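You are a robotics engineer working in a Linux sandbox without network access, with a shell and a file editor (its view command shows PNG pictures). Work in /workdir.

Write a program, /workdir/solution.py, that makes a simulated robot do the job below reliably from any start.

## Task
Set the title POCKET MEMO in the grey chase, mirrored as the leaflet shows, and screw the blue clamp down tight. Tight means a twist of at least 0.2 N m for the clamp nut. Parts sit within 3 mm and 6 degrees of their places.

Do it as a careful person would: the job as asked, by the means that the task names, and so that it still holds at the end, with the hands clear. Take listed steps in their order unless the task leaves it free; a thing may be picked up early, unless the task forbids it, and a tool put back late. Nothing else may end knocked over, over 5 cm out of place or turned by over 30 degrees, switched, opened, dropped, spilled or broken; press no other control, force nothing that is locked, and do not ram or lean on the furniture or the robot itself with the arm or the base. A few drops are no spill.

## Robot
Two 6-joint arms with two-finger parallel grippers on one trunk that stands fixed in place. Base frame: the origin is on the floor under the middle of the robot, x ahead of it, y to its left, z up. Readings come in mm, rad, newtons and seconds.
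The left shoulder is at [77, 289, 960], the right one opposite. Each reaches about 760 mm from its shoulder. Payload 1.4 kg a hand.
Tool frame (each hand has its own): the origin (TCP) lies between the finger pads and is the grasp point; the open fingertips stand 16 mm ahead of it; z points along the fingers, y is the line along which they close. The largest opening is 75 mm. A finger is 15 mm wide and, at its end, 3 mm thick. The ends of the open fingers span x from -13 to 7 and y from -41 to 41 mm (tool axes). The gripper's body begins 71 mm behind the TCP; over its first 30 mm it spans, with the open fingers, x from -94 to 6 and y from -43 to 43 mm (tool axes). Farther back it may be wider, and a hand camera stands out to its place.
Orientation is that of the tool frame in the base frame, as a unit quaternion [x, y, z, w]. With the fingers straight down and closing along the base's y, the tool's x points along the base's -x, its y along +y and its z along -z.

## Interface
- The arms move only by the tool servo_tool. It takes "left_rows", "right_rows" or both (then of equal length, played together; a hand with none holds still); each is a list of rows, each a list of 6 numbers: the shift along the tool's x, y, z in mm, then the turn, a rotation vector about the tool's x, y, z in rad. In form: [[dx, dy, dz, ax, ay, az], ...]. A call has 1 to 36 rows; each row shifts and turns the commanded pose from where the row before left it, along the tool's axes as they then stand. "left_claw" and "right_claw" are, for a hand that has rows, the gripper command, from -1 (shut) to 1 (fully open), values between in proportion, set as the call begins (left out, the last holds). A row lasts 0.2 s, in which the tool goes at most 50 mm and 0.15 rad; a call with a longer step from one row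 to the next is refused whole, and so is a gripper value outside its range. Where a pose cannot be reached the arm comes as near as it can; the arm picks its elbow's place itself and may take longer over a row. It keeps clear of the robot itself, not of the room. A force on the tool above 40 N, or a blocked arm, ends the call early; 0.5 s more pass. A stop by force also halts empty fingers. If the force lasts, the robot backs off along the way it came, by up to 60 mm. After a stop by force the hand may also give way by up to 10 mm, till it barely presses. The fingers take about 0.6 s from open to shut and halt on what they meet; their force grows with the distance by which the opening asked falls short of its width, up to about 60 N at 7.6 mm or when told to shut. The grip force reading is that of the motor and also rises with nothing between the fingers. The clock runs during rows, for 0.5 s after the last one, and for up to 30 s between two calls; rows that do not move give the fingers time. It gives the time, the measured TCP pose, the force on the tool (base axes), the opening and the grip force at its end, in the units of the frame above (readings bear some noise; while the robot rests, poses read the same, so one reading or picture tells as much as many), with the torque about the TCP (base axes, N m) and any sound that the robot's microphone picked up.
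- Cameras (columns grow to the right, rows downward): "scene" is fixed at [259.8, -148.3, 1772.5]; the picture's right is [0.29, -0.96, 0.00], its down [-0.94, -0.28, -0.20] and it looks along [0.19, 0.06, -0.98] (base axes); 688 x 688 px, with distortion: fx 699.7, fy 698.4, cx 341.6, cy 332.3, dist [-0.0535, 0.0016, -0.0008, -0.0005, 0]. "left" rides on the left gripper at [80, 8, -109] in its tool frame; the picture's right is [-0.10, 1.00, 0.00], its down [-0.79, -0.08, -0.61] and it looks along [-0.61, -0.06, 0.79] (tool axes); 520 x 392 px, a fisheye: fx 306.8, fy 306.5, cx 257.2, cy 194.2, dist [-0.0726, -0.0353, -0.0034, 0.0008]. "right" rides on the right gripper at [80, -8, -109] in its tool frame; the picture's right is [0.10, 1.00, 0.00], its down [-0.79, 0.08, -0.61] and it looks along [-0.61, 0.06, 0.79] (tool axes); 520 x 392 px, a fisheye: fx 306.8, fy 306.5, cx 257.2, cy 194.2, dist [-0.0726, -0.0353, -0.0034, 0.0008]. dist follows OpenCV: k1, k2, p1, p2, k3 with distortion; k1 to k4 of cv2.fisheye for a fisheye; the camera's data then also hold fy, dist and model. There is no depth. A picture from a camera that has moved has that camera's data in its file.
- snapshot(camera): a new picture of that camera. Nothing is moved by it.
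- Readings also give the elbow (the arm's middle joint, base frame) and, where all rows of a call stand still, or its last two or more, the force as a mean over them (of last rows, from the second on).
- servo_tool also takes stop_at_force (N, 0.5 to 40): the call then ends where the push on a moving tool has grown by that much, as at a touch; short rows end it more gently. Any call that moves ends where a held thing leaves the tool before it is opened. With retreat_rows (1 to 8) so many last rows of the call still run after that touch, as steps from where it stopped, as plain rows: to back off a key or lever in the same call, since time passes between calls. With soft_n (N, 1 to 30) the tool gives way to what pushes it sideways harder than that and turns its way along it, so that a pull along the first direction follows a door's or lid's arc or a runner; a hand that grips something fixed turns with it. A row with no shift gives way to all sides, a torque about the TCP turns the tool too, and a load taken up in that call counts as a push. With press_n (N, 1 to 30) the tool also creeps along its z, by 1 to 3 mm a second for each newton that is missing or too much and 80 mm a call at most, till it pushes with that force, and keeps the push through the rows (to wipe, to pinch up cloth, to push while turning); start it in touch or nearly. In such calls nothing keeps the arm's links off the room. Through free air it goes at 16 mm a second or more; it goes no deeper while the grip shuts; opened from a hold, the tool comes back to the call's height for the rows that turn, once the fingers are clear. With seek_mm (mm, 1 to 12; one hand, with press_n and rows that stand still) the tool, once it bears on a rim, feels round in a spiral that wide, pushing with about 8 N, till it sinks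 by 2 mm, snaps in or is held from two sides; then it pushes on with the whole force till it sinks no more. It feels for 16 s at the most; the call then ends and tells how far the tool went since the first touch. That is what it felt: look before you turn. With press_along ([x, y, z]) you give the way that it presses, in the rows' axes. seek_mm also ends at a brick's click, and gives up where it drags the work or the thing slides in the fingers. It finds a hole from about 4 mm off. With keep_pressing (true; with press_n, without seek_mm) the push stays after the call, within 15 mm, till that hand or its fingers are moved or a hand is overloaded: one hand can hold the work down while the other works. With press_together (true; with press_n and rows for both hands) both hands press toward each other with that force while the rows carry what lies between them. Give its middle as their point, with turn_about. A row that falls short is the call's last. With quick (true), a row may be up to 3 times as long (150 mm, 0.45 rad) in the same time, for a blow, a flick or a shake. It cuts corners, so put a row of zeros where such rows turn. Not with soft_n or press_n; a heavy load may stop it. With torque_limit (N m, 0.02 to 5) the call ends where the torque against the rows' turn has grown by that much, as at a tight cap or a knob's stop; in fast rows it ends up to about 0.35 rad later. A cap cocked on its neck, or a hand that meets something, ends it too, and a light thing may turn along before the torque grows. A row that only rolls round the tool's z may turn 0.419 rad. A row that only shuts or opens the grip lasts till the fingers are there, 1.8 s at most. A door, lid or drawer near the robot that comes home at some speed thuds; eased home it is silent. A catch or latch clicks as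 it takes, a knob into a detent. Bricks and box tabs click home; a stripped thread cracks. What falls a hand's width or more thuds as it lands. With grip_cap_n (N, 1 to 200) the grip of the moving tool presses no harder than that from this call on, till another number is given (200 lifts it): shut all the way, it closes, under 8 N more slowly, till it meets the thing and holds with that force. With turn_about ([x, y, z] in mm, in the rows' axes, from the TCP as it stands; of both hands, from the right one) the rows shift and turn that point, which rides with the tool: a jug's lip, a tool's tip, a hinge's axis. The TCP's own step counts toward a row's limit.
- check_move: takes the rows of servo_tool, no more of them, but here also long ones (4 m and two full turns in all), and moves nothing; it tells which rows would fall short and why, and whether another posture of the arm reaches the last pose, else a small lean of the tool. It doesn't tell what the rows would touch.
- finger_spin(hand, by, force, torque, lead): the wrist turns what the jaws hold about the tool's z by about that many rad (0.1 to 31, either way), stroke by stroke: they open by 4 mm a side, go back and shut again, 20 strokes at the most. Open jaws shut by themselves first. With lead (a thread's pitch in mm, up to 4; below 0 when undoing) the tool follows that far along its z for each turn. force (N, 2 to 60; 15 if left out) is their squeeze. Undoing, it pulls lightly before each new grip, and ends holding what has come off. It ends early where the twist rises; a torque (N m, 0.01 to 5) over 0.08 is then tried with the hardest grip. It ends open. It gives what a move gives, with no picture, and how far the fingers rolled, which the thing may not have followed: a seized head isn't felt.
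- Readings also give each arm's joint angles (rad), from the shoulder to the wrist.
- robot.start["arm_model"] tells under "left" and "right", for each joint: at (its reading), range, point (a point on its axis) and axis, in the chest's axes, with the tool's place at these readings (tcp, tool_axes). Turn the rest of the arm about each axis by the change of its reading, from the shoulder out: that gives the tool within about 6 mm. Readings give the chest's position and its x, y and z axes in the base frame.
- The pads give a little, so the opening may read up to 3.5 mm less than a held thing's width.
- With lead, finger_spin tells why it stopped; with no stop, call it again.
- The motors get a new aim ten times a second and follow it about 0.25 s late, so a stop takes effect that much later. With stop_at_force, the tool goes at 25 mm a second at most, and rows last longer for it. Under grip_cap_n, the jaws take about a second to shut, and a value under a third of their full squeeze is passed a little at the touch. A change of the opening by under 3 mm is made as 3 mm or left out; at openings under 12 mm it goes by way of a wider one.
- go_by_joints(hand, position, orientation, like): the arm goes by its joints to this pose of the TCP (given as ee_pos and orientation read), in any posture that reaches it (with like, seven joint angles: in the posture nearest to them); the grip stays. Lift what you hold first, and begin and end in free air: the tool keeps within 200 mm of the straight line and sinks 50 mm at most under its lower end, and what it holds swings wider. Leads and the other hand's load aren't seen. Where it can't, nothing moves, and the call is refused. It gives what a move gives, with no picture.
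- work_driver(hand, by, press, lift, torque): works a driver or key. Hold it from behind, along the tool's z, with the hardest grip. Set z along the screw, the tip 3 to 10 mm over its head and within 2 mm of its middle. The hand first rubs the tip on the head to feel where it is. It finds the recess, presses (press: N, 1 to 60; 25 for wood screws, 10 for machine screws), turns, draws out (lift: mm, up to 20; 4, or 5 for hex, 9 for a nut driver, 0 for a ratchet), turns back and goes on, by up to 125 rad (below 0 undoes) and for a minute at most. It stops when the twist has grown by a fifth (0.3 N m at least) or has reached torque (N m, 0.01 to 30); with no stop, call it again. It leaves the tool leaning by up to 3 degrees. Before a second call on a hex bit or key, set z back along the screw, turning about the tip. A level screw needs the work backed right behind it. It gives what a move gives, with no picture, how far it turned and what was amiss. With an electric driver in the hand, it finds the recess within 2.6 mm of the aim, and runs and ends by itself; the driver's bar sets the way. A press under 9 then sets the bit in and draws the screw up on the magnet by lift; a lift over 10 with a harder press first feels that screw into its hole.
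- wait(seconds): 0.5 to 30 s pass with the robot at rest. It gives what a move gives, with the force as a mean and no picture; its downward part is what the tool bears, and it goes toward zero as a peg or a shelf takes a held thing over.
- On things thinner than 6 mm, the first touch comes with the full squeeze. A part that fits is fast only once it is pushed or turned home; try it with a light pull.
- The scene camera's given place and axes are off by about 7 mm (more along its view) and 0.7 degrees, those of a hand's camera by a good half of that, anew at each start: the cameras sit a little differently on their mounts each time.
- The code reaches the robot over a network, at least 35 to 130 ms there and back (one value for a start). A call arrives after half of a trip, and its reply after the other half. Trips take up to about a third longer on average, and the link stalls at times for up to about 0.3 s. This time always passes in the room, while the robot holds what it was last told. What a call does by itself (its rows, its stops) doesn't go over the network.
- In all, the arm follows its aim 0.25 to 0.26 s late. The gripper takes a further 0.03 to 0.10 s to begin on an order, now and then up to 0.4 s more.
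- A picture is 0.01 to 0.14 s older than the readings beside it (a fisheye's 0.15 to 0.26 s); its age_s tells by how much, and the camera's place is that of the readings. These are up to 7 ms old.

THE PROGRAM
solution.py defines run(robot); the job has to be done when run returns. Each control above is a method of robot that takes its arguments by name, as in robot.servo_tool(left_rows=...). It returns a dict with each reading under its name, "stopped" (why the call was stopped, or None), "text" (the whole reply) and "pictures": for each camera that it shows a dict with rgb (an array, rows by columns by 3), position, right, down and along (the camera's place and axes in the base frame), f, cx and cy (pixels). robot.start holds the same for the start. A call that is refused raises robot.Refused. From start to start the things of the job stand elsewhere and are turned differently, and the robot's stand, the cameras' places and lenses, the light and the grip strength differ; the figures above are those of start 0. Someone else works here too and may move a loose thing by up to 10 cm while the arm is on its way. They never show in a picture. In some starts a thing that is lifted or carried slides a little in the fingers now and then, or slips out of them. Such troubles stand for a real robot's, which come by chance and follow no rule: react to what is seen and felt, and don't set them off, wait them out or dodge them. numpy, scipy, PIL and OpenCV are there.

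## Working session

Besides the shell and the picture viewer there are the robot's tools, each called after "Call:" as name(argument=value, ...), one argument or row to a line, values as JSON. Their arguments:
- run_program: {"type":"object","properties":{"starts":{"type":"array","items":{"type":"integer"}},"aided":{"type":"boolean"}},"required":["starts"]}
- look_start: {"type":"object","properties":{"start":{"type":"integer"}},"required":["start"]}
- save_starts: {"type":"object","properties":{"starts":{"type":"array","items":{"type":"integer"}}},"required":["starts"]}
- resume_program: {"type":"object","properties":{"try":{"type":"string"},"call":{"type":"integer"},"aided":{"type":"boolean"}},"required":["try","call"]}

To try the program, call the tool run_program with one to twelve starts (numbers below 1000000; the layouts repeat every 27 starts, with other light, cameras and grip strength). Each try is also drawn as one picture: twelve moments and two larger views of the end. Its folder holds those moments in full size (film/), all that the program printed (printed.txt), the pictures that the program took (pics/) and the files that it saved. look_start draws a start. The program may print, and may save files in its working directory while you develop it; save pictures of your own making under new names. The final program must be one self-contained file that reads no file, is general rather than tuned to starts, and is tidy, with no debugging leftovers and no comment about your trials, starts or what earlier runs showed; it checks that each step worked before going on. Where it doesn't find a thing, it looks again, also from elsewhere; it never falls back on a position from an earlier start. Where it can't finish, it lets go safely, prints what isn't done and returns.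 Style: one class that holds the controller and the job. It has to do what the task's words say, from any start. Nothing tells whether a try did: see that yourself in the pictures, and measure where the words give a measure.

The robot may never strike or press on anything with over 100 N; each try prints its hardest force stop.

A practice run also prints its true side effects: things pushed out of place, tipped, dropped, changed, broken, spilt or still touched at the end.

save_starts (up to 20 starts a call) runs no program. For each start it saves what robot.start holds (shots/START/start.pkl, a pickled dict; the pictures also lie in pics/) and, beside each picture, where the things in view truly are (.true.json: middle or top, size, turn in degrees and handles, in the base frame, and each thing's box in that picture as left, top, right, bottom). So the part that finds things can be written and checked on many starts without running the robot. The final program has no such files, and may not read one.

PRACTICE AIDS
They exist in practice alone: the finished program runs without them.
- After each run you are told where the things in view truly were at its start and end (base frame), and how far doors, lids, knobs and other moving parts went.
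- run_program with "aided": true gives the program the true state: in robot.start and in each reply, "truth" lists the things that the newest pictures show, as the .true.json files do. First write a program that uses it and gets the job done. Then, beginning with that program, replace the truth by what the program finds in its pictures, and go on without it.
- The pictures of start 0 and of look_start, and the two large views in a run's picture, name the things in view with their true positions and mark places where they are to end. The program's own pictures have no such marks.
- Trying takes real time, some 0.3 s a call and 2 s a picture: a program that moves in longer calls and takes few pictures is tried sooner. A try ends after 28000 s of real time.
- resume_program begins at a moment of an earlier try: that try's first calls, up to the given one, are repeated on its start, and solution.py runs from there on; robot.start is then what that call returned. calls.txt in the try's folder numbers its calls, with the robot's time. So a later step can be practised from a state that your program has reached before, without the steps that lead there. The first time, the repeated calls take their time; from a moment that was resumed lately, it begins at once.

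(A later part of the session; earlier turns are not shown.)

Call:
run_program(
  starts=[4,22,1,2,8,9,13,14,16,18,20,21],
  aided=true,
)

```text
start 4: the program ran to its end; ended at 1444 s after 877 calls; force stops 0; side effects: none; picture: runs/032_start4/film.png
truly, at the start (base frame, mm): type chase middle [472.0, 69.0, 755.0], turned -74.0 degrees; letter p block middle [623.0, -142.0, 752.0], turned -176.0 degrees; letter o block middle [497.0, -57.0, 760.0], turned -160.0 degrees; letter c block middle [366.0, 5.0, 752.0], turned -2.0 degrees; letter k block middle [312.0, 53.0, 752.0], turned -68.0 degrees; letter e block middle [652.0, 195.0, 752.0], turned 93.0 degrees; letter t block middle [482.0, -110.0, 760.0], turned 71.0 degrees; type spacer middle [590.0, 280.0, 750.0], turned -80.0 degrees; letter m block middle [444.0, 239.0, 760.0], turned -135.0 degrees; letter e block middle [551.0, -215.0, 752.0], turned -5.0 degrees; letter m block middle [503.0, -292.0, 752.0], turned 66.0 degrees; letter o block middle [332.0, 254.0, 752.0], turned -4.0 degrees; type spacer middle [368.0, -175.0, 750.0], turned 40.0 degrees; line clamp middle [656.0, 326.0, 750.0], turned 93.0 degrees; clamp nut middle [640.0, 55.0, 746.0], turned 167.0 degrees; letter f block middle [471.0, -176.0, 760.0], turned -86.0 degrees
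truly, at the end (base frame, mm): type chase middle [320.0, -118.0, 755.0], turned -146.0 degrees; letter p block middle [275.0, -168.0, 766.0], turned -146.0 degrees; letter o block middle [302.0, -111.0, 766.0], turned -146.0 degrees; letter c block middle [297.0, -153.0, 766.0], turned -146.0 degrees; letter k block middle [308.0, -146.0, 766.0], turned -146.0 degrees; letter e block middle [279.0, -128.0, 766.0], turned -146.0 degrees; letter t block middle [329.0, -132.0, 766.0], turned -146.0 degrees; type spacer middle [312.0, -105.0, 764.0], turned -146.0 degrees; letter m block middle [290.0, -120.0, 766.0], turned -146.0 degrees; letter e block middle [319.0, -139.0, 766.0], turned -147.0 degrees; letter m block middle [267.0, -135.0, 766.0], turned -146.0 degrees; letter o block middle [286.0, -161.0, 766.0], turned -146.0 degrees; type spacer middle [256.0, -142.0, 764.0], turned 34.0 degrees; line clamp middle [352.0, -97.0, 764.0], turned -145.0 degrees; clamp nut middle [367.0, -87.0, 765.0], turned 145.0 degrees; paste cloth middle [450.0, 503.0, 760.0], its own corners [[384.0, 524.0, 745.0], [372.0, 409.0, 745.0], [479.0, 419.0, 746.0], [527.0, 539.0, 747.0]], 40% lying open

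start 22: the program ran to its end; ended at 2104 s after 1314 calls; force stops 0; side effects: none; picture: runs/032_start22/film.png
truly, at the start (base frame, mm): type chase middle [457.0, 86.0, 755.0], turned -89.0 degrees; letter p block middle [311.0, -206.0, 748.0], turned 27.0 degrees; letter o block middle [368.0, 125.0, 752.0], turned 92.0 degrees; letter c block middle [450.0, -184.0, 760.0], turned 95.0 degrees; letter k block middle [447.0, 270.0, 760.0], turned -14.0 degrees; letter e block middle [556.0, 58.0, 752.0], turned 1.0 degrees; letter t block middle [379.0, 320.0, 752.0], turned 75.0 degrees; type spacer middle [619.0, 90.0, 750.0], turned -128.0 degrees; letter m block middle [371.0, 164.0, 752.0], turned 136.0 degrees; letter e block middle [423.0, -86.0, 760.0], turned -8.0 degrees; letter m block middle [380.0, -169.0, 760.0], turned -98.0 degrees; letter o block middle [612.0, 312.0, 752.0], turned -160.0 degrees; type spacer middle [347.0, 18.0, 750.0], turned -24.0 degrees; line clamp middle [543.0, 135.0, 750.0], turned -102.0 degrees; clamp nut middle [537.0, -252.0, 746.0], turned 78.0 degrees; letter f block middle [359.0, -210.0, 760.0], turned -70.0 degrees
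truly, at the end (base frame, mm): type chase middle [309.0, 33.0, 755.0], turned 144.0 degrees; letter p block middle [247.0, 58.0, 766.0], turned 144.0 degrees; letter o block middle [257.0, 50.0, 766.0], turned 144.0 degrees; letter c block middle [268.0, 42.0, 766.0], turned 144.0 degrees; letter k block middle [279.0, 35.0, 766.0], turned 144.0 degrees; letter e block middle [286.0, 69.0, 766.0], turned 145.0 degrees; letter t block middle [299.0, 21.0, 766.0], turned 144.0 degrees; type spacer middle [319.0, 46.0, 764.0], turned 145.0 degrees; letter m block middle [274.0, 77.0, 766.0], turned 145.0 degrees; letter e block middle [289.0, 28.0, 766.0], turned 144.0 degrees; letter m block middle [297.0, 61.0, 766.0], turned 145.0 degrees; letter o block middle [309.0, 53.0, 766.0], turned 145.0 degrees; type spacer middle [264.0, 84.0, 764.0], turned 145.0 degrees; line clamp middle [340.0, 10.0, 764.0], turned 144.0 degrees; clamp nut middle [355.0, 0.0, 765.0], turned 9.0 degrees; paste cloth middle [450.0, 503.0, 760.0], its own corners [[384.0, 524.0, 745.0], [372.0, 409.0, 745.0], [479.0, 419.0, 746.0], [527.0, 539.0, 747.0]], 40% lying open

start 1: the program ran to its end; ended at 1666 s after 1041 calls; force stops 0; side effects: none; picture: runs/032_start1/film.png
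truly, at the start (base frame, mm): type chase middle [465.0, 76.0, 755.0], turned -90.0 degrees; letter p block middle [365.0, -81.0, 752.0], turned 108.0 degrees; letter o block middle [288.0, 88.0, 752.0], turned 180.0 degrees; letter c block middle [486.0, -64.0, 760.0], turned -114.0 degrees; letter k block middle [511.0, 292.0, 760.0], turned -151.0 degrees; letter e block middle [564.0, -9.0, 752.0], turned -169.0 degrees; letter t block middle [411.0, 243.0, 760.0], turned 125.0 degrees; type spacer middle [590.0, 78.0, 750.0], turned -55.0 degrees; letter m block middle [584.0, 236.0, 752.0], turned 164.0 degrees; letter e block middle [441.0, -243.0, 752.0], turned -67.0 degrees; letter m block middle [647.0, 106.0, 752.0], turned 87.0 degrees; letter o block middle [584.0, 147.0, 752.0], turned 65.0 degrees; type spacer middle [603.0, 114.0, 750.0], turned -67.0 degrees; line clamp middle [381.0, 28.0, 750.0], turned -175.0 degrees; clamp nut middle [638.0, -53.0, 746.0], turned 10.0 degrees; letter f block middle [447.0, -168.0, 760.0], turned -90.0 degrees
truly, at the end (base frame, mm): type chase middle [309.0, -40.0, 755.0], turned -133.0 degrees; letter p block middle [276.0, -98.0, 766.0], turned -133.0 degrees; letter o block middle [285.0, -88.0, 766.0], turned -133.0 degrees; letter c block middle [294.0, -79.0, 766.0], turned -133.0 degrees; letter k block middle [303.0, -69.0, 766.0], turned -134.0 degrees; letter e block middle [270.0, -58.0, 766.0], turned -133.0 degrees; letter t block middle [320.0, -51.0, 766.0], turned -133.0 degrees; type spacer middle [252.0, -77.0, 764.0], turned 47.0 degrees; letter m block middle [260.0, -68.0, 766.0], turned -133.0 degrees; letter e block middle [312.0, -60.0, 766.0], turned -134.0 degrees; letter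 m block middle [279.0, -48.0, 766.0], turned -133.0 degrees; letter o block middle [289.0, -37.0, 766.0], turned -133.0 degrees; type spacer middle [298.0, -28.0, 764.0], turned -133.0 degrees; line clamp middle [335.0, -12.0, 764.0], turned -133.0 degrees; clamp nut middle [347.0, 1.0, 765.0], turned 36.0 degrees; paste cloth middle [450.0, 503.0, 760.0], its own corners [[384.0, 524.0, 745.0], [372.0, 409.0, 745.0], [479.0, 419.0, 746.0], [527.0, 539.0, 747.0]], 40% lying open

start 2: the program did not end by itself; ended at 1285 s after 920 calls; force stops 0; side effects: none; picture: runs/032_start2/film.png
truly, at the start (base frame, mm): type chase middle [391.0, 71.0, 755.0], turned -93.0 degrees; letter p block middle [465.0, 44.0, 752.0], turned -75.0 degrees; letter o block middle [465.0, -40.0, 752.0], turned -171.0 degrees; letter c block middle [353.0, -273.0, 752.0], turned -23.0 degrees; letter k block middle [285.0, 138.0, 752.0], turned -130.0 degrees; letter e block middle [619.0, 16.0, 752.0], turned 99.0 degrees; letter t block middle [605.0, -29.0, 752.0], turned -167.0 degrees; type spacer middle [663.0, -118.0, 750.0], turned 118.0 degrees; letter m block middle [533.0, -59.0, 752.0], turned -63.0 degrees; letter e block middle [662.0, 51.0, 752.0], turned -172.0 degrees; letter m block middle [482.0, -147.0, 760.0], turned 76.0 degrees; letter o block middle [663.0, 269.0, 752.0], turned -179.0 degrees; type spacer middle [524.0, -246.0, 758.0], turned 175.0 degrees; line clamp middle [526.0, 46.0, 750.0], turned -61.0 degrees; clamp nut middle [420.0, -91.0, 746.0], turned 132.0 degrees; eraser middle [320.0, 533.0, 754.0], turned -90.0 degrees
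truly, at the end (base frame, mm): type chase middle [304.0, -28.0, 755.0], turned -133.0 degrees; letter p block middle [271.0, -86.0, 766.0], turned -133.0 degrees; letter o block middle [279.0, -77.0, 766.0], turned -133.0 degrees; letter c block middle [289.0, -67.0, 766.0], turned -133.0 degrees; letter k block middle [298.0, -57.0, 766.0], turned -133.0 degrees; letter e block middle [306.0, -48.0, 766.0], turned -133.0 degrees; letter t block middle [315.0, -40.0, 766.0], turned -134.0 degrees; type spacer middle [293.0, -17.0, 764.0], turned -134.0 degrees; letter m block middle [274.0, -36.0, 766.0], turned -133.0 degrees; letter e block middle [265.0, -46.0, 766.0], turned -133.0 degrees; letter m block middle [255.0, -56.0, 766.0], turned -133.0 degrees; letter o block middle [285.0, -25.0, 766.0], turned -133.0 degrees; type spacer middle [247.0, -66.0, 764.0], turned 47.0 degrees; line clamp middle [331.0, 0.0, 764.0], turned -133.0 degrees; clamp nut middle [420.0, -91.0, 746.0], turned 132.0 degrees; eraser middle [320.0, 533.0, 754.0], turned -90.0 degrees

start 8: the program ran to its end; ended at 2176 s after 1417 calls; force stops 0; side effects: none; picture: runs/032_start8/film.png
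truly, at the start (base frame, mm): type chase middle [467.0, 33.0, 755.0], turned -83.0 degrees; letter p block middle [382.0, -221.0, 752.0], turned 51.0 degrees; letter o block middle [618.0, -217.0, 752.0], turned -26.0 degrees; letter c block middle [611.0, 43.0, 752.0], turned 166.0 degrees; letter k block middle [575.0, 226.0, 760.0], turned -175.0 degrees; letter e block middle [568.0, 25.0, 752.0], turned -94.0 degrees; letter t block middle [323.0, 108.0, 752.0], turned 134.0 degrees; type spacer middle [607.0, -106.0, 750.0], turned -63.0 degrees; letter m block middle [576.0, 58.0, 752.0], turned 40.0 degrees; letter e block middle [459.0, -352.0, 752.0], turned 157.0 degrees; letter m block middle [628.0, -34.0, 752.0], turned 59.0 degrees; letter o block middle [359.0, -71.0, 752.0], turned -166.0 degrees; type spacer middle [387.0, -120.0, 750.0], turned 165.0 degrees; line clamp middle [294.0, -23.0, 750.0], turned 29.0 degrees; clamp nut middle [578.0, -296.0, 746.0], turned -152.0 degrees; letter f block middle [447.0, -218.0, 760.0], turned -90.0 degrees
truly, at the end (base frame, mm): type chase middle [303.0, -31.0, 755.0], turned -133.0 degrees; letter p block middle [270.0, -89.0, 766.0], turned -133.0 degrees; letter o block middle [284.0, -28.0, 766.0], turned -133.0 degrees; letter c block middle [288.0, -69.0, 766.0], turned -134.0 degrees; letter k block middle [297.0, -60.0, 766.0], turned -134.0 degrees; letter e block middle [264.0, -49.0, 766.0], turned -133.0 degrees; letter t block middle [314.0, -42.0, 766.0], turned -133.0 degrees; type spacer middle [292.0, -19.0, 764.0], turned 47.0 degrees; letter m block middle [254.0, -59.0, 766.0], turned -133.0 degrees; letter e block middle [305.0, -51.0, 766.0], turned -134.0 degrees; letter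 m block middle [273.0, -39.0, 766.0], turned -133.0 degrees; letter o block middle [278.0, -79.0, 766.0], turned -133.0 degrees; type spacer middle [245.0, -68.0, 764.0], turned -133.0 degrees; line clamp middle [330.0, -3.0, 764.0], turned -134.0 degrees; clamp nut middle [341.0, 10.0, 765.0], turned 0.0 degrees; paste cloth middle [450.0, 453.0, 760.0], its own corners [[384.0, 474.0, 745.0], [372.0, 359.0, 745.0], [479.0, 369.0, 746.0], [527.0, 489.0, 747.0]], 40% lying open

start 9: the program did not end by itself; ended at 653 s after 444 calls; force stops 0; side effects: none; picture: runs/032_start9/film.png
truly, at the start (base frame, mm): type chase middle [435.0, -62.0, 755.0], turned -1.0 degrees; letter p block middle [685.0, 56.0, 752.0], turned 121.0 degrees; letter o block middle [560.0, 55.0, 760.0], turned 143.0 degrees; letter c block middle [499.0, -378.0, 752.0], turned 131.0 degrees; letter k block middle [331.0, 86.0, 752.0], turned -55.0 degrees; letter e block middle [606.0, 168.0, 760.0], turned -102.0 degrees; letter t block middle [516.0, -128.0, 752.0], turned -132.0 degrees; type spacer middle [665.0, -166.0, 750.0], turned -172.0 degrees; letter m block middle [370.0, -183.0, 752.0], turned -4.0 degrees; letter e block middle [422.0, -174.0, 752.0], turned 112.0 degrees; letter m block middle [614.0, -97.0, 752.0], turned -152.0 degrees; letter o block middle [401.0, 42.0, 752.0], turned 163.0 degrees; type spacer middle [591.0, -223.0, 758.0], turned 26.0 degrees; line clamp middle [593.0, -25.0, 750.0], turned 118.0 degrees; clamp nut middle [545.0, -286.0, 754.0], turned 155.0 degrees; eraser middle [320.0, 483.0, 754.0], turned -90.0 degrees
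truly, at the end (base frame, mm): type chase middle [310.0, -2.0, 755.0], turned 129.0 degrees; letter p block middle [685.0, 56.0, 752.0], turned 121.0 degrees; letter o block middle [560.0, 55.0, 760.0], turned 143.0 degrees; letter c block middle [499.0, -378.0, 752.0], turned 131.0 degrees; letter k block middle [331.0, 86.0, 752.0], turned -55.0 degrees; letter e block middle [606.0, 168.0, 760.0], turned -102.0 degrees; letter t block middle [516.0, -128.0, 752.0], turned -132.0 degrees; type spacer middle [665.0, -166.0, 750.0], turned -172.0 degrees; letter m block middle [370.0, -183.0, 752.0], turned -4.0 degrees; letter e block middle [422.0, -174.0, 752.0], turned 112.0 degrees; letter m block middle [614.0, -97.0, 752.0], turned -152.0 degrees; letter o block middle [401.0, 42.0, 752.0], turned 163.0 degrees; type spacer middle [591.0, -223.0, 758.0], turned 26.0 degrees; line clamp middle [593.0, -25.0, 750.0], turned 118.0 degrees; clamp nut middle [545.0, -286.0, 754.0], turned 155.0 degrees; letter r block middle [556.0, 114.0, 760.0], turned -87.0 degrees

start 13: the program ran to its end; ended at 1517 s after 911 calls; force stops 0; side effects: none; picture: runs/032_start13/film.png
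truly, at the start (base frame, mm): type chase middle [515.0, 76.0, 755.0], turned -90.0 degrees; letter p block middle [362.0, 129.0, 752.0], turned -35.0 degrees; letter o block middle [663.0, -43.0, 752.0], turned 168.0 degrees; letter c block middle [446.0, 180.0, 752.0], turned -53.0 degrees; letter k block middle [631.0, 253.0, 752.0], turned 159.0 degrees; letter e block middle [584.0, 105.0, 752.0], turned -24.0 degrees; letter t block middle [632.0, 144.0, 752.0], turned 173.0 degrees; type spacer middle [698.0, 275.0, 750.0], turned 47.0 degrees; letter m block middle [567.0, 262.0, 760.0], turned 145.0 degrees; letter e block middle [409.0, -222.0, 752.0], turned 7.0 degrees; letter m block middle [429.0, 94.0, 752.0], turned 72.0 degrees; letter o block middle [581.0, 143.0, 752.0], turned 99.0 degrees; type spacer middle [513.0, -237.0, 750.0], turned 96.0 degrees; line clamp middle [638.0, 32.0, 750.0], turned 132.0 degrees; clamp nut middle [368.0, -8.0, 746.0], turned -8.0 degrees; eraser middle [320.0, 633.0, 754.0], turned -90.0 degrees
truly, at the end (base frame, mm): type chase middle [348.0, -101.0, 755.0], turned -157.0 degrees; letter p block middle [295.0, -141.0, 766.0], turned -157.0 degrees; letter o block middle [332.0, -91.0, 766.0], turned -157.0 degrees; letter c block middle [319.0, -130.0, 766.0], turned -157.0 degrees; letter k block middle [331.0, -125.0, 766.0], turned -157.0 degrees; letter e block middle [305.0, -102.0, 766.0], turned -157.0 degrees; letter t block middle [354.0, -116.0, 766.0], turned -156.0 degrees; type spacer middle [343.0, -86.0, 764.0], turned 23.0 degrees; letter m block middle [318.0, -96.0, 766.0], turned -157.0 degrees; letter e block middle [342.0, -120.0, 766.0], turned -157.0 degrees; letter m block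 middle [293.0, -107.0, 766.0], turned -157.0 degrees; letter o block middle [307.0, -136.0, 766.0], turned -157.0 degrees; type spacer middle [281.0, -112.0, 764.0], turned -157.0 degrees; line clamp middle [383.0, -87.0, 764.0], turned -157.0 degrees; clamp nut middle [400.0, -79.0, 765.0], turned 52.0 degrees; paste cloth middle [500.0, 503.0, 760.0], its own corners [[434.0, 524.0, 745.0], [422.0, 409.0, 745.0], [529.0, 419.0, 746.0], [577.0, 539.0, 747.0]], 40% lying open

start 14: the program ran to its end; ended at 1966 s after 1164 calls; force stops 0; side effects: none; picture: runs/032_start14/film.png
truly, at the start (base frame, mm): type chase middle [462.0, -72.0, 755.0], turned -105.0 degrees; letter p block middle [380.0, -115.0, 752.0], turned 74.0 degrees; letter o block middle [639.0, -135.0, 752.0], turned -101.0 degrees; letter c block middle [307.0, -149.0, 752.0], turned -137.0 degrees; letter k block middle [462.0, 65.0, 752.0], turned 53.0 degrees; letter e block middle [288.0, 59.0, 752.0], turned 112.0 degrees; letter t block middle [409.0, 111.0, 752.0], turned -137.0 degrees; type spacer middle [619.0, 204.0, 758.0], turned -5.0 degrees; letter m block middle [578.0, -154.0, 752.0], turned -137.0 degrees; letter e block middle [351.0, -192.0, 752.0], turned 23.0 degrees; letter m block middle [632.0, -198.0, 752.0], turned 88.0 degrees; letter o block middle [512.0, 90.0, 760.0], turned -107.0 degrees; type spacer middle [402.0, 54.0, 750.0], turned -24.0 degrees; line clamp middle [580.0, -20.0, 750.0], turned 6.0 degrees; clamp nut middle [570.0, -81.0, 746.0], turned -46.0 degrees; letter f block middle [447.0, -318.0, 760.0], turned -90.0 degrees
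truly, at the end (base frame, mm): type chase middle [308.0, -29.0, 755.0], turned -132.0 degrees; letter p block middle [275.0, -88.0, 766.0], turned -133.0 degrees; letter c block middle [293.0, -68.0, 766.0], turned -133.0 degrees; letter k block middle [302.0, -59.0, 766.0], turned -133.0 degrees; letter t block middle [319.0, -40.0, 766.0], turned -133.0 degrees; type spacer middle [297.0, -18.0, 764.0], turned 47.0 degrees; letter m block middle [260.0, -58.0, 766.0], turned -132.0 degrees; letter e block middle [311.0, -49.0, 766.0], turned -133.0 degrees; letter o block middle [285.0, -78.0, 766.0], turned -133.0 degrees; type spacer middle [252.0, -68.0, 764.0], turned -132.0 degrees; line clamp middle [333.0, -1.0, 764.0], turned -132.0 degrees; clamp nut middle [346.0, 12.0, 765.0], turned 112.0 degrees; paste cloth middle [450.0, 353.0, 760.0], its own corners [[384.0, 374.0, 745.0], [372.0, 259.0, 745.0], [479.0, 269.0, 746.0], [527.0, 389.0, 747.0]], 40% lying open; letter f block middle [447.0, -318.0, 760.0], turned -90.0 degrees; drip tray middle [445.0, 351.0, 749.0], turned -90.0 degrees; type board middle [495.0, -270.0, 746.0], turned -90.0 degrees

start 16: the program ran to its end; ended at 1496 s after 934 calls; force stops 0; side effects: none; picture: runs/032_start16/film.png
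truly, at the start (base frame, mm): type chase middle [423.0, -14.0, 755.0], turned -7.0 degrees; letter p block middle [455.0, -360.0, 760.0], turned -122.0 degrees; letter o block middle [573.0, -240.0, 752.0], turned -113.0 degrees; letter c block middle [576.0, -323.0, 752.0], turned 38.0 degrees; letter k block middle [592.0, -42.0, 752.0], turned -178.0 degrees; letter e block middle [620.0, 83.0, 752.0], turned 76.0 degrees; letter t block middle [429.0, 196.0, 760.0], turned 99.0 degrees; type spacer middle [406.0, -233.0, 758.0], turned -53.0 degrees; letter m block middle [388.0, -96.0, 752.0], turned -51.0 degrees; letter e block middle [667.0, -207.0, 752.0], turned 19.0 degrees; letter m block middle [335.0, -157.0, 752.0], turned 105.0 degrees; letter o block middle [646.0, -1.0, 752.0], turned 153.0 degrees; type spacer middle [538.0, -14.0, 750.0], turned -169.0 degrees; line clamp middle [452.0, -133.0, 750.0], turned -63.0 degrees; clamp nut middle [524.0, -172.0, 746.0], turned 59.0 degrees; letter f block middle [402.0, -349.0, 760.0], turned -98.0 degrees
truly, at the end (base frame, mm): type chase middle [298.0, 45.0, 755.0], turned 134.0 degrees; letter p block middle [241.0, 81.0, 766.0], turned 134.0 degrees; letter o block middle [250.0, 71.0, 766.0], turned 134.0 degrees; letter c block middle [259.0, 61.0, 766.0], turned 134.0 degrees; letter k block middle [269.0, 52.0, 766.0], turned 134.0 degrees; letter e block middle [278.0, 43.0, 766.0], turned 134.0 degrees; letter t block middle [286.0, 34.0, 766.0], turned 134.0 degrees; type spacer middle [263.0, 103.0, 764.0], turned -46.0 degrees; letter m block middle [291.0, 74.0, 766.0], turned 134.0 degrees; letter e block middle [281.0, 84.0, 766.0], turned 134.0 degrees; letter m block middle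 [272.0, 94.0, 766.0], turned 134.0 degrees; letter o block middle [301.0, 64.0, 766.0], turned 134.0 degrees; type spacer middle [310.0, 55.0, 764.0], turned 134.0 degrees; line clamp middle [325.0, 17.0, 764.0], turned 135.0 degrees; clamp nut middle [337.0, 4.0, 765.0], turned 103.0 degrees; eraser middle [270.0, 483.0, 754.0], turned -90.0 degrees

start 18: the program ran to its end; ended at 1340 s after 832 calls; force stops 0; side effects: none; picture: runs/032_start18/film.png
truly, at the start (base frame, mm): type chase middle [468.0, -81.0, 755.0], turned -94.0 degrees; letter p block middle [637.0, 51.0, 752.0], turned -103.0 degrees; letter o block middle [498.0, -418.0, 752.0], turned -38.0 degrees; letter c block middle [367.0, 17.0, 752.0], turned -11.0 degrees; letter k block middle [560.0, 22.0, 752.0], turned 49.0 degrees; letter e block middle [370.0, -101.0, 752.0], turned 175.0 degrees; letter t block middle [376.0, 116.0, 752.0], turned 151.0 degrees; type spacer middle [514.0, -251.0, 758.0], turned 0.0 degrees; letter m block middle [316.0, 110.0, 752.0], turned 140.0 degrees; letter e block middle [399.0, -174.0, 752.0], turned -153.0 degrees; letter m block middle [344.0, -251.0, 752.0], turned 177.0 degrees; letter o block middle [389.0, -20.0, 752.0], turned 159.0 degrees; type spacer middle [324.0, -362.0, 750.0], turned -110.0 degrees; line clamp middle [580.0, -97.0, 750.0], turned -11.0 degrees; clamp nut middle [464.0, -256.0, 754.0], turned 176.0 degrees; letter f block middle [476.0, -334.0, 760.0], turned -90.0 degrees
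truly, at the end (base frame, mm): type chase middle [379.0, -108.0, 755.0], turned -149.0 degrees; letter p block middle [331.0, -155.0, 766.0], turned -149.0 degrees; letter o block middle [362.0, -100.0, 766.0], turned -149.0 degrees; letter c block middle [354.0, -141.0, 766.0], turned -150.0 degrees; letter k block middle [365.0, -135.0, 766.0], turned -150.0 degrees; letter e block middle [376.0, -128.0, 766.0], turned -150.0 degrees; letter t block middle [387.0, -122.0, 766.0], turned -150.0 degrees; type spacer middle [371.0, -94.0, 764.0], turned 31.0 degrees; letter m block middle [349.0, -108.0, 766.0], turned -149.0 degrees; letter e block middle [337.0, -115.0, 766.0], turned -149.0 degrees; letter m block middle [325.0, -122.0, 766.0], turned -149.0 degrees; letter o block middle [342.0, -148.0, 766.0], turned -150.0 degrees; type spacer middle [314.0, -128.0, 764.0], turned -149.0 degrees; line clamp middle [412.0, -88.0, 764.0], turned -149.0 degrees; clamp nut middle [428.0, -79.0, 765.0], turned -168.0 degrees; paste cloth middle [450.0, 353.0, 760.0], its own corners [[384.0, 374.0, 745.0], [372.0, 259.0, 745.0], [479.0, 269.0, 746.0], [527.0, 389.0, 747.0]], 40% lying open

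start 20: the program ran to its end; ended at 1719 s after 1121 calls; force stops 0; side effects: none; picture: runs/032_start20/film.png
truly, at the start (base frame, mm): type chase middle [488.0, -82.0, 755.0], turned -7.0 degrees; letter p block middle [263.0, -147.0, 752.0], turned 11.0 degrees; letter o block middle [531.0, 158.0, 760.0], turned 19.0 degrees; letter c block middle [640.0, -202.0, 752.0], turned -11.0 degrees; letter k block middle [358.0, 195.0, 752.0], turned -2.0 degrees; letter e block middle [432.0, -9.0, 752.0], turned 6.0 degrees; letter t block middle [480.0, 148.0, 760.0], turned -154.0 degrees; type spacer middle [586.0, 71.0, 750.0], turned -168.0 degrees; letter m block middle [496.0, -5.0, 752.0], turned -105.0 degrees; letter e block middle [276.0, -43.0, 752.0], turned -40.0 degrees; letter m block middle [396.0, -368.0, 752.0], turned -100.0 degrees; letter o block middle [623.0, 66.0, 752.0], turned 43.0 degrees; type spacer middle [535.0, -319.0, 750.0], turned 39.0 degrees; line clamp middle [512.0, 53.0, 750.0], turned -171.0 degrees; clamp nut middle [619.0, -20.0, 746.0], turned 25.0 degrees; eraser middle [270.0, 533.0, 754.0], turned -90.0 degrees
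truly, at the end (base frame, mm): type chase middle [328.0, 59.0, 755.0], turned 137.0 degrees; letter p block middle [270.0, 91.0, 766.0], turned 137.0 degrees; letter o block middle [323.0, 226.0, 748.0], turned -15.0 degrees; letter c block middle [289.0, 73.0, 766.0], turned 137.0 degrees; letter k block middle [356.0, 279.0, 752.0], turned 164.0 degrees; letter e block middle [432.0, -9.0, 752.0], turned 7.0 degrees; letter t block middle [480.0, 148.0, 760.0], turned -154.0 degrees; type spacer middle [586.0, 71.0, 750.0], turned -168.0 degrees; letter m block middle [496.0, -5.0, 752.0], turned -105.0 degrees; letter e block middle [276.0, -43.0, 752.0], turned -40.0 degrees; letter m block middle [396.0, -368.0, 752.0], turned -100.0 degrees; letter o block middle [279.0, 82.0, 766.0], turned 137.0 degrees; type spacer middle [535.0, -319.0, 750.0], turned 39.0 degrees; line clamp middle [512.0, 53.0, 750.0], turned -171.0 degrees; clamp nut middle [619.0, -20.0, 746.0], turned 25.0 degrees; paste cloth middle [450.0, 404.0, 760.0], its own corners [[384.0, 426.0, 745.0], [372.0, 310.0, 745.0], [479.0, 320.0, 746.0], [527.0, 439.0, 747.0]], 40% lying open

start 21: the program did not end by itself; ended at 493 s after 346 calls; force stops 0; side effects: none; picture: runs/032_start21/film.png
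truly, at the start (base frame, mm): type chase middle [465.0, 26.0, 755.0], turned -90.0 degrees; letter p block middle [525.0, -81.0, 752.0], turned -162.0 degrees; letter o block middle [652.0, -93.0, 752.0], turned 35.0 degrees; letter c block middle [340.0, -100.0, 752.0], turned 115.0 degrees; letter k block middle [640.0, 214.0, 752.0], turned -46.0 degrees; letter e block middle [547.0, 18.0, 752.0], turned 67.0 degrees; letter t block middle [360.0, 152.0, 752.0], turned -92.0 degrees; type spacer middle [366.0, -54.0, 750.0], turned 63.0 degrees; letter m block middle [597.0, -48.0, 752.0], turned 104.0 degrees; letter e block middle [463.0, -292.0, 752.0], turned 129.0 degrees; letter m block middle [387.0, 8.0, 752.0], turned 73.0 degrees; letter o block middle [654.0, 46.0, 752.0], turned 134.0 degrees; type spacer middle [504.0, -276.0, 750.0], turned -94.0 degrees; line clamp middle [570.0, 85.0, 750.0], turned 42.0 degrees; clamp nut middle [335.0, 33.0, 746.0], turned 22.0 degrees; letter f block middle [447.0, -218.0, 760.0], turned -90.0 degrees
truly, at the end (base frame, mm): type chase middle [374.0, 116.0, 755.0], turned 160.0 degrees; letter p block middle [307.0, 123.0, 766.0], turned 160.0 degrees; letter o block middle [296.0, -27.0, 752.0], turned 118.0 degrees; letter c block middle [340.0, -100.0, 752.0], turned 115.0 degrees; letter k block middle [640.0, 214.0, 752.0], turned -46.0 degrees; letter e block middle [547.0, 18.0, 752.0], turned 67.0 degrees; letter t block middle [350.0, 254.0, 752.0], turned -117.0 degrees; type spacer middle [366.0, -54.0, 750.0], turned 63.0 degrees; letter m block middle [597.0, -48.0, 752.0], turned 104.0 degrees; letter e block middle [463.0, -292.0, 752.0], turned 129.0 degrees; letter m block middle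 [387.0, 8.0, 752.0], turned 73.0 degrees; letter o block middle [654.0, 46.0, 752.0], turned 134.0 degrees; type spacer middle [504.0, -276.0, 750.0], turned -94.0 degrees; line clamp middle [570.0, 85.0, 750.0], turned 42.0 degrees; clamp nut middle [335.0, 33.0, 746.0], turned 22.0 degrees; letter f block middle [447.0, -218.0, 760.0], turned -90.0 degrees
```

```bash
cd /workdir/dev; free -m; for s in 2 9 21; do echo "== $s"; ls ../runs/032_start$s; tail -3 ../runs/032_start$s/printed.txt | cut -c1-300; tail -3 ../runs/032_start$s/dev.txt | cut -c1-200; done; for s in 4 22 1 2 8 9 13 14 16 18 20 21; do echo "== $s"; grep "TROUBLE\|SAYS\|END" ../runs/032_start$s/dev.txt | grep -v seek_mm | cut -c1-130; done
```

```text
               total        used        free      shared  buff/cache   available
Mem:            3984         328        3695          13         170        3656
Swap:              0           0           0
== 2
calls.txt
dev.txt
film
film.png
pics
printed.txt
solution.py
 1285 p232   track clamp 0.67/146 (331.7 0.8 765.6 y-133.6 t0.6) T:line cla [-0.7 -0.8 -1.6] y-133 t0
 1285 p232  confirm clamp OFF [-1.8 0.4 0.0|0.0 0.0 0.0]
 1285 p232 fill nut ======== call 920
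== 9
calls.txt
dev.txt
film
film.png
pics
printed.txt
solution.py
  545 p137 fill P ======== call 373
  545 p137  TROUBLE no hand gets at the P lastfit 0.66/21
  545 p137 PRINT Looking again: no hand gets at the P
== 21
calls.txt
dev.txt
film
film.png
pics
printed.txt
solution.py
  409 p081    TROUBLE a block turns out to be C lastfit 0.70/126
  409 p081 PRINT Looking again: a block turns out to be C
  414 p081 glide miss [0.9 -0.5 0.3|-0.2 -0.1 -0.0]
== 4
 1444 p188 END real 1898 s cpu 76 calls 877 [array([[ -8., -27., -13., -11., -12., -10.],
== 22
  203 p038   TROUBLE the fingers have missed the P lastfit 0.57/60
  473 p087   SAYS servo_tool  stopped in row 15 (left hand): the held thing left the tool; the commanded pose is now the measured 
  475 p087   TROUBLE stopped in row 15 (left hand): the held thing left the tool; the commanded pose is now the measured one lastf
  639 p123  SAYS servo_tool  stopped in row 10 (left hand): the held thing left the tool; the commanded pose is now the measured o
  640 p123  TROUBLE stopped in row 10 (left hand): the held thing left the tool; the commanded pose is now the measured one lastfi
 1158 p209   SAYS servo_tool  stopped in row 8 (left hand): the held thing left the tool; the commanded pose is now the measured o
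 1160 p209   TROUBLE stopped in row 8 (left hand): the held thing left the tool; the commanded pose is now the measured one lastfi
 1281 p237    TROUBLE the block is not where it was lastfit 0.29/75
 2104 p337 END real 2651 s cpu 273 calls 1314 [array([[ -5., -31., -11.,  -7., -13., -13.],
== 1
 1112 p171    TROUBLE a place is out of reach lastfit 0.44/531
 1666 p233 END real 2273 s cpu 112 calls 1041 [array([[ -7., -27., -15.,  -8., -10., -14.],
== 2
  270 p052   SAYS servo_tool  stopped in row 9 (right hand): the held thing left the tool; the commanded pose is now the measured 
  271 p052   TROUBLE stopped in row 9 (right hand): the held thing left the tool; the commanded pose is now the measured one lastf
  883 p160  SAYS servo_tool  stopped in row 9 (right hand): the held thing left the tool; the commanded pose is now the measured o
  885 p160  TROUBLE stopped in row 9 (right hand): the held thing left the tool; the commanded pose is now the measured one lastfi
== 8
  289 p053    TROUBLE the C is not where it was lastfit 0.51/32
  411 p082    TROUBLE the C is not where it was lastfit 0.55/33
  533 p111    TROUBLE the C is not where it was lastfit 0.56/32
  658 p140     TROUBLE the block is not where it was lastfit 0.00/0
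  782 p170    TROUBLE the C is not where it was lastfit 0.57/34
  900 p199     TROUBLE the block is not where it was lastfit 0.00/0
 1694 p331    TROUBLE the nut is not where it was lastfit 0.10/68
 2176 p385 END real 2680 s cpu 314 calls 1417 [array([[ -8., -27., -16.,  -8., -12., -11.],
== 9
  133 p028  TROUBLE no hand gets at the P lastfit 0.45/312
  216 p055  TROUBLE no hand gets at the P lastfit -0.50/0
  359 p083     TROUBLE the block is not where it was lastfit 0.34/76
  439 p110  TROUBLE no hand gets at the P lastfit 0.22/264
  545 p137  TROUBLE no hand gets at the P lastfit 0.66/21
== 13
 1517 p196 END real 2026 s cpu 74 calls 911 [array([[ -8., -26., -11.,  -7., -11., -13.],
== 14
  826 p135  TROUBLE no hand gets at the spacer lastfit 0.42/105
 1536 p222   SAYS servo_tool {'torque_limit': 0.6} stopped in row 23 (right hand): the held thing left the tool; the commanded pos
 1572 p223   SAYS servo_tool {'torque_limit': 0.6} stopped in row 22 (right hand): the held thing left the tool; the commanded pos
 1608 p224   SAYS servo_tool {'torque_limit': 0.6} stopped in row 20 (right hand): the held thing left the tool; the commanded pos
 1646 p225   SAYS servo_tool {'torque_limit': 0.6} stopped in row 20 (right hand): the held thing left the tool; the commanded pos
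 1684 p226   SAYS servo_tool {'torque_limit': 0.6} stopped in row 22 (right hand): the held thing left the tool; the commanded pos
 1720 p227   SAYS servo_tool {'torque_limit': 0.6} stopped in row 18 (right hand): the held thing left the tool; the commanded pos
 1760 p228   SAYS servo_tool {'torque_limit': 0.6} stopped in row 23 (right hand): the held thing left the tool; the commanded pos
 1796 p229   SAYS servo_tool {'torque_limit': 0.6} stopped in row 20 (right hand): the held thing left the tool; the commanded pos
 1833 p230   SAYS servo_tool {'torque_limit': 0.6} stopped in row 19 (right hand): the held thing left the tool; the commanded pos
 1871 p231   SAYS servo_tool {'torque_limit': 0.6} stopped in row 20 (right hand): the held thing left the tool; the commanded pos
 1910 p232   SAYS servo_tool {'torque_limit': 0.6} stopped in row 19 (right hand): the held thing left the tool; the commanded pos
 1966 p234 END real 2604 s cpu 120 calls 1164 [array([[ -8., -25., -13.,  -6., -11., -13.],
== 16
 1496 p196 END real 1972 s cpu 89 calls 934 [array([[ -8., -30., -14.,  -7.,  -9., -10.],
== 18
  292 p052    TROUBLE the C is not where it was lastfit 0.02/113
 1340 p188 END real 1836 s cpu 100 calls 832 [array([[ -8., -25., -14.,  -8., -10., -13.],
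== 20
  255 p046    SAYS servo_tool  stopped in row 8 (left hand): the held thing left the tool; the commanded pose is now the measured 
  257 p046    TROUBLE stopped in row 8 (left hand): the held thing left the tool; the commanded pose is now the measured one lastf
  407 p078   SAYS servo_tool  stopped in row 20 (left hand): the held thing left the tool; the commanded pose is now the measured 
  408 p078   TROUBLE stopped in row 20 (left hand): the held thing left the tool; the commanded pose is now the measured one lastf
  580 p113   TROUBLE the hand doesn't get to the O lastfit 0.60/38
  886 p167   SAYS servo_tool  stopped in row 8 (left hand): the held thing left the tool; the commanded pose is now the measured o
  887 p167   TROUBLE stopped in row 8 (left hand): the held thing left the tool; the commanded pose is now the measured one lastfi
 1078 p206    TROUBLE the K is not where it was lastfit 0.65/34
 1206 p234    TROUBLE a block turns out to be M lastfit 0.52/124
 1407 p277   TROUBLE the hand doesn't get to the K lastfit 0.56/112
 1555 p311   TROUBLE the hand doesn't get to the K lastfit 0.59/113
 1712 p345   TROUBLE the hand doesn't get to the K lastfit 0.58/113
 1719 p345 END real 2057 s cpu 316 calls 1121 [array([[ -5., -29., -15., -25., -10.,  -7.],
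== 21
  127 p032    TROUBLE the chase is not where it was lastfit 0.22/353
  409 p081    TROUBLE a block turns out to be C lastfit 0.70/126
```

```bash
cd /workdir/dev; ls; cat build.sh; wc -l p*.py tail.py; free -m
```

```text
__pycache__
a.py
ard.py
ard2.py
b.py
bound.pkl
build.sh
cal.py
chasefit.pkl
d
data.py
e.py
ed.py
err.py
est.py
ex.py
fing.pkl
fing.py
fitchase.py
geo.py
hyst.py
kin.py
kin2.py
layouts.pkl
mkres.py
off.py
p0.py
p1.py
p2.py
p3.py
p4.py
p5.py
plans.pkl
prep.py
rv.py
shapes.pkl
survey_exp.py
t1.py
t120.pkl
tail.py
tfind.py
tplan.py
ts.txt
tsurvey.py
vis.py
vis_log.py
x1.py
x2.py
x3.py
x4.py
x5.py
x6.py
#!/bin/bash
# build.sh [extra.py] : development build; build.sh final : the clean program
cd /workdir/dev
if [ "$1" = final ]; then cat p0.py p1.py p2.py p3.py p4.py p5.py > ../solution.py; else cat p0.py p1.py p2.py p3.py p4.py p5.py tail.py $1 > ../solution.py; fi
python3 -m py_compile ../solution.py && wc -l ../solution.py
   314 p0.py
   242 p1.py
   143 p2.py
   324 p3.py
   275 p4.py
   781 p5.py
     5 prep.py
    84 tail.py
  2168 total
               total        used        free      shared  buff/cache   available
Mem:            3984         332        3690          13         170        3651
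Swap:              0           0           0
```

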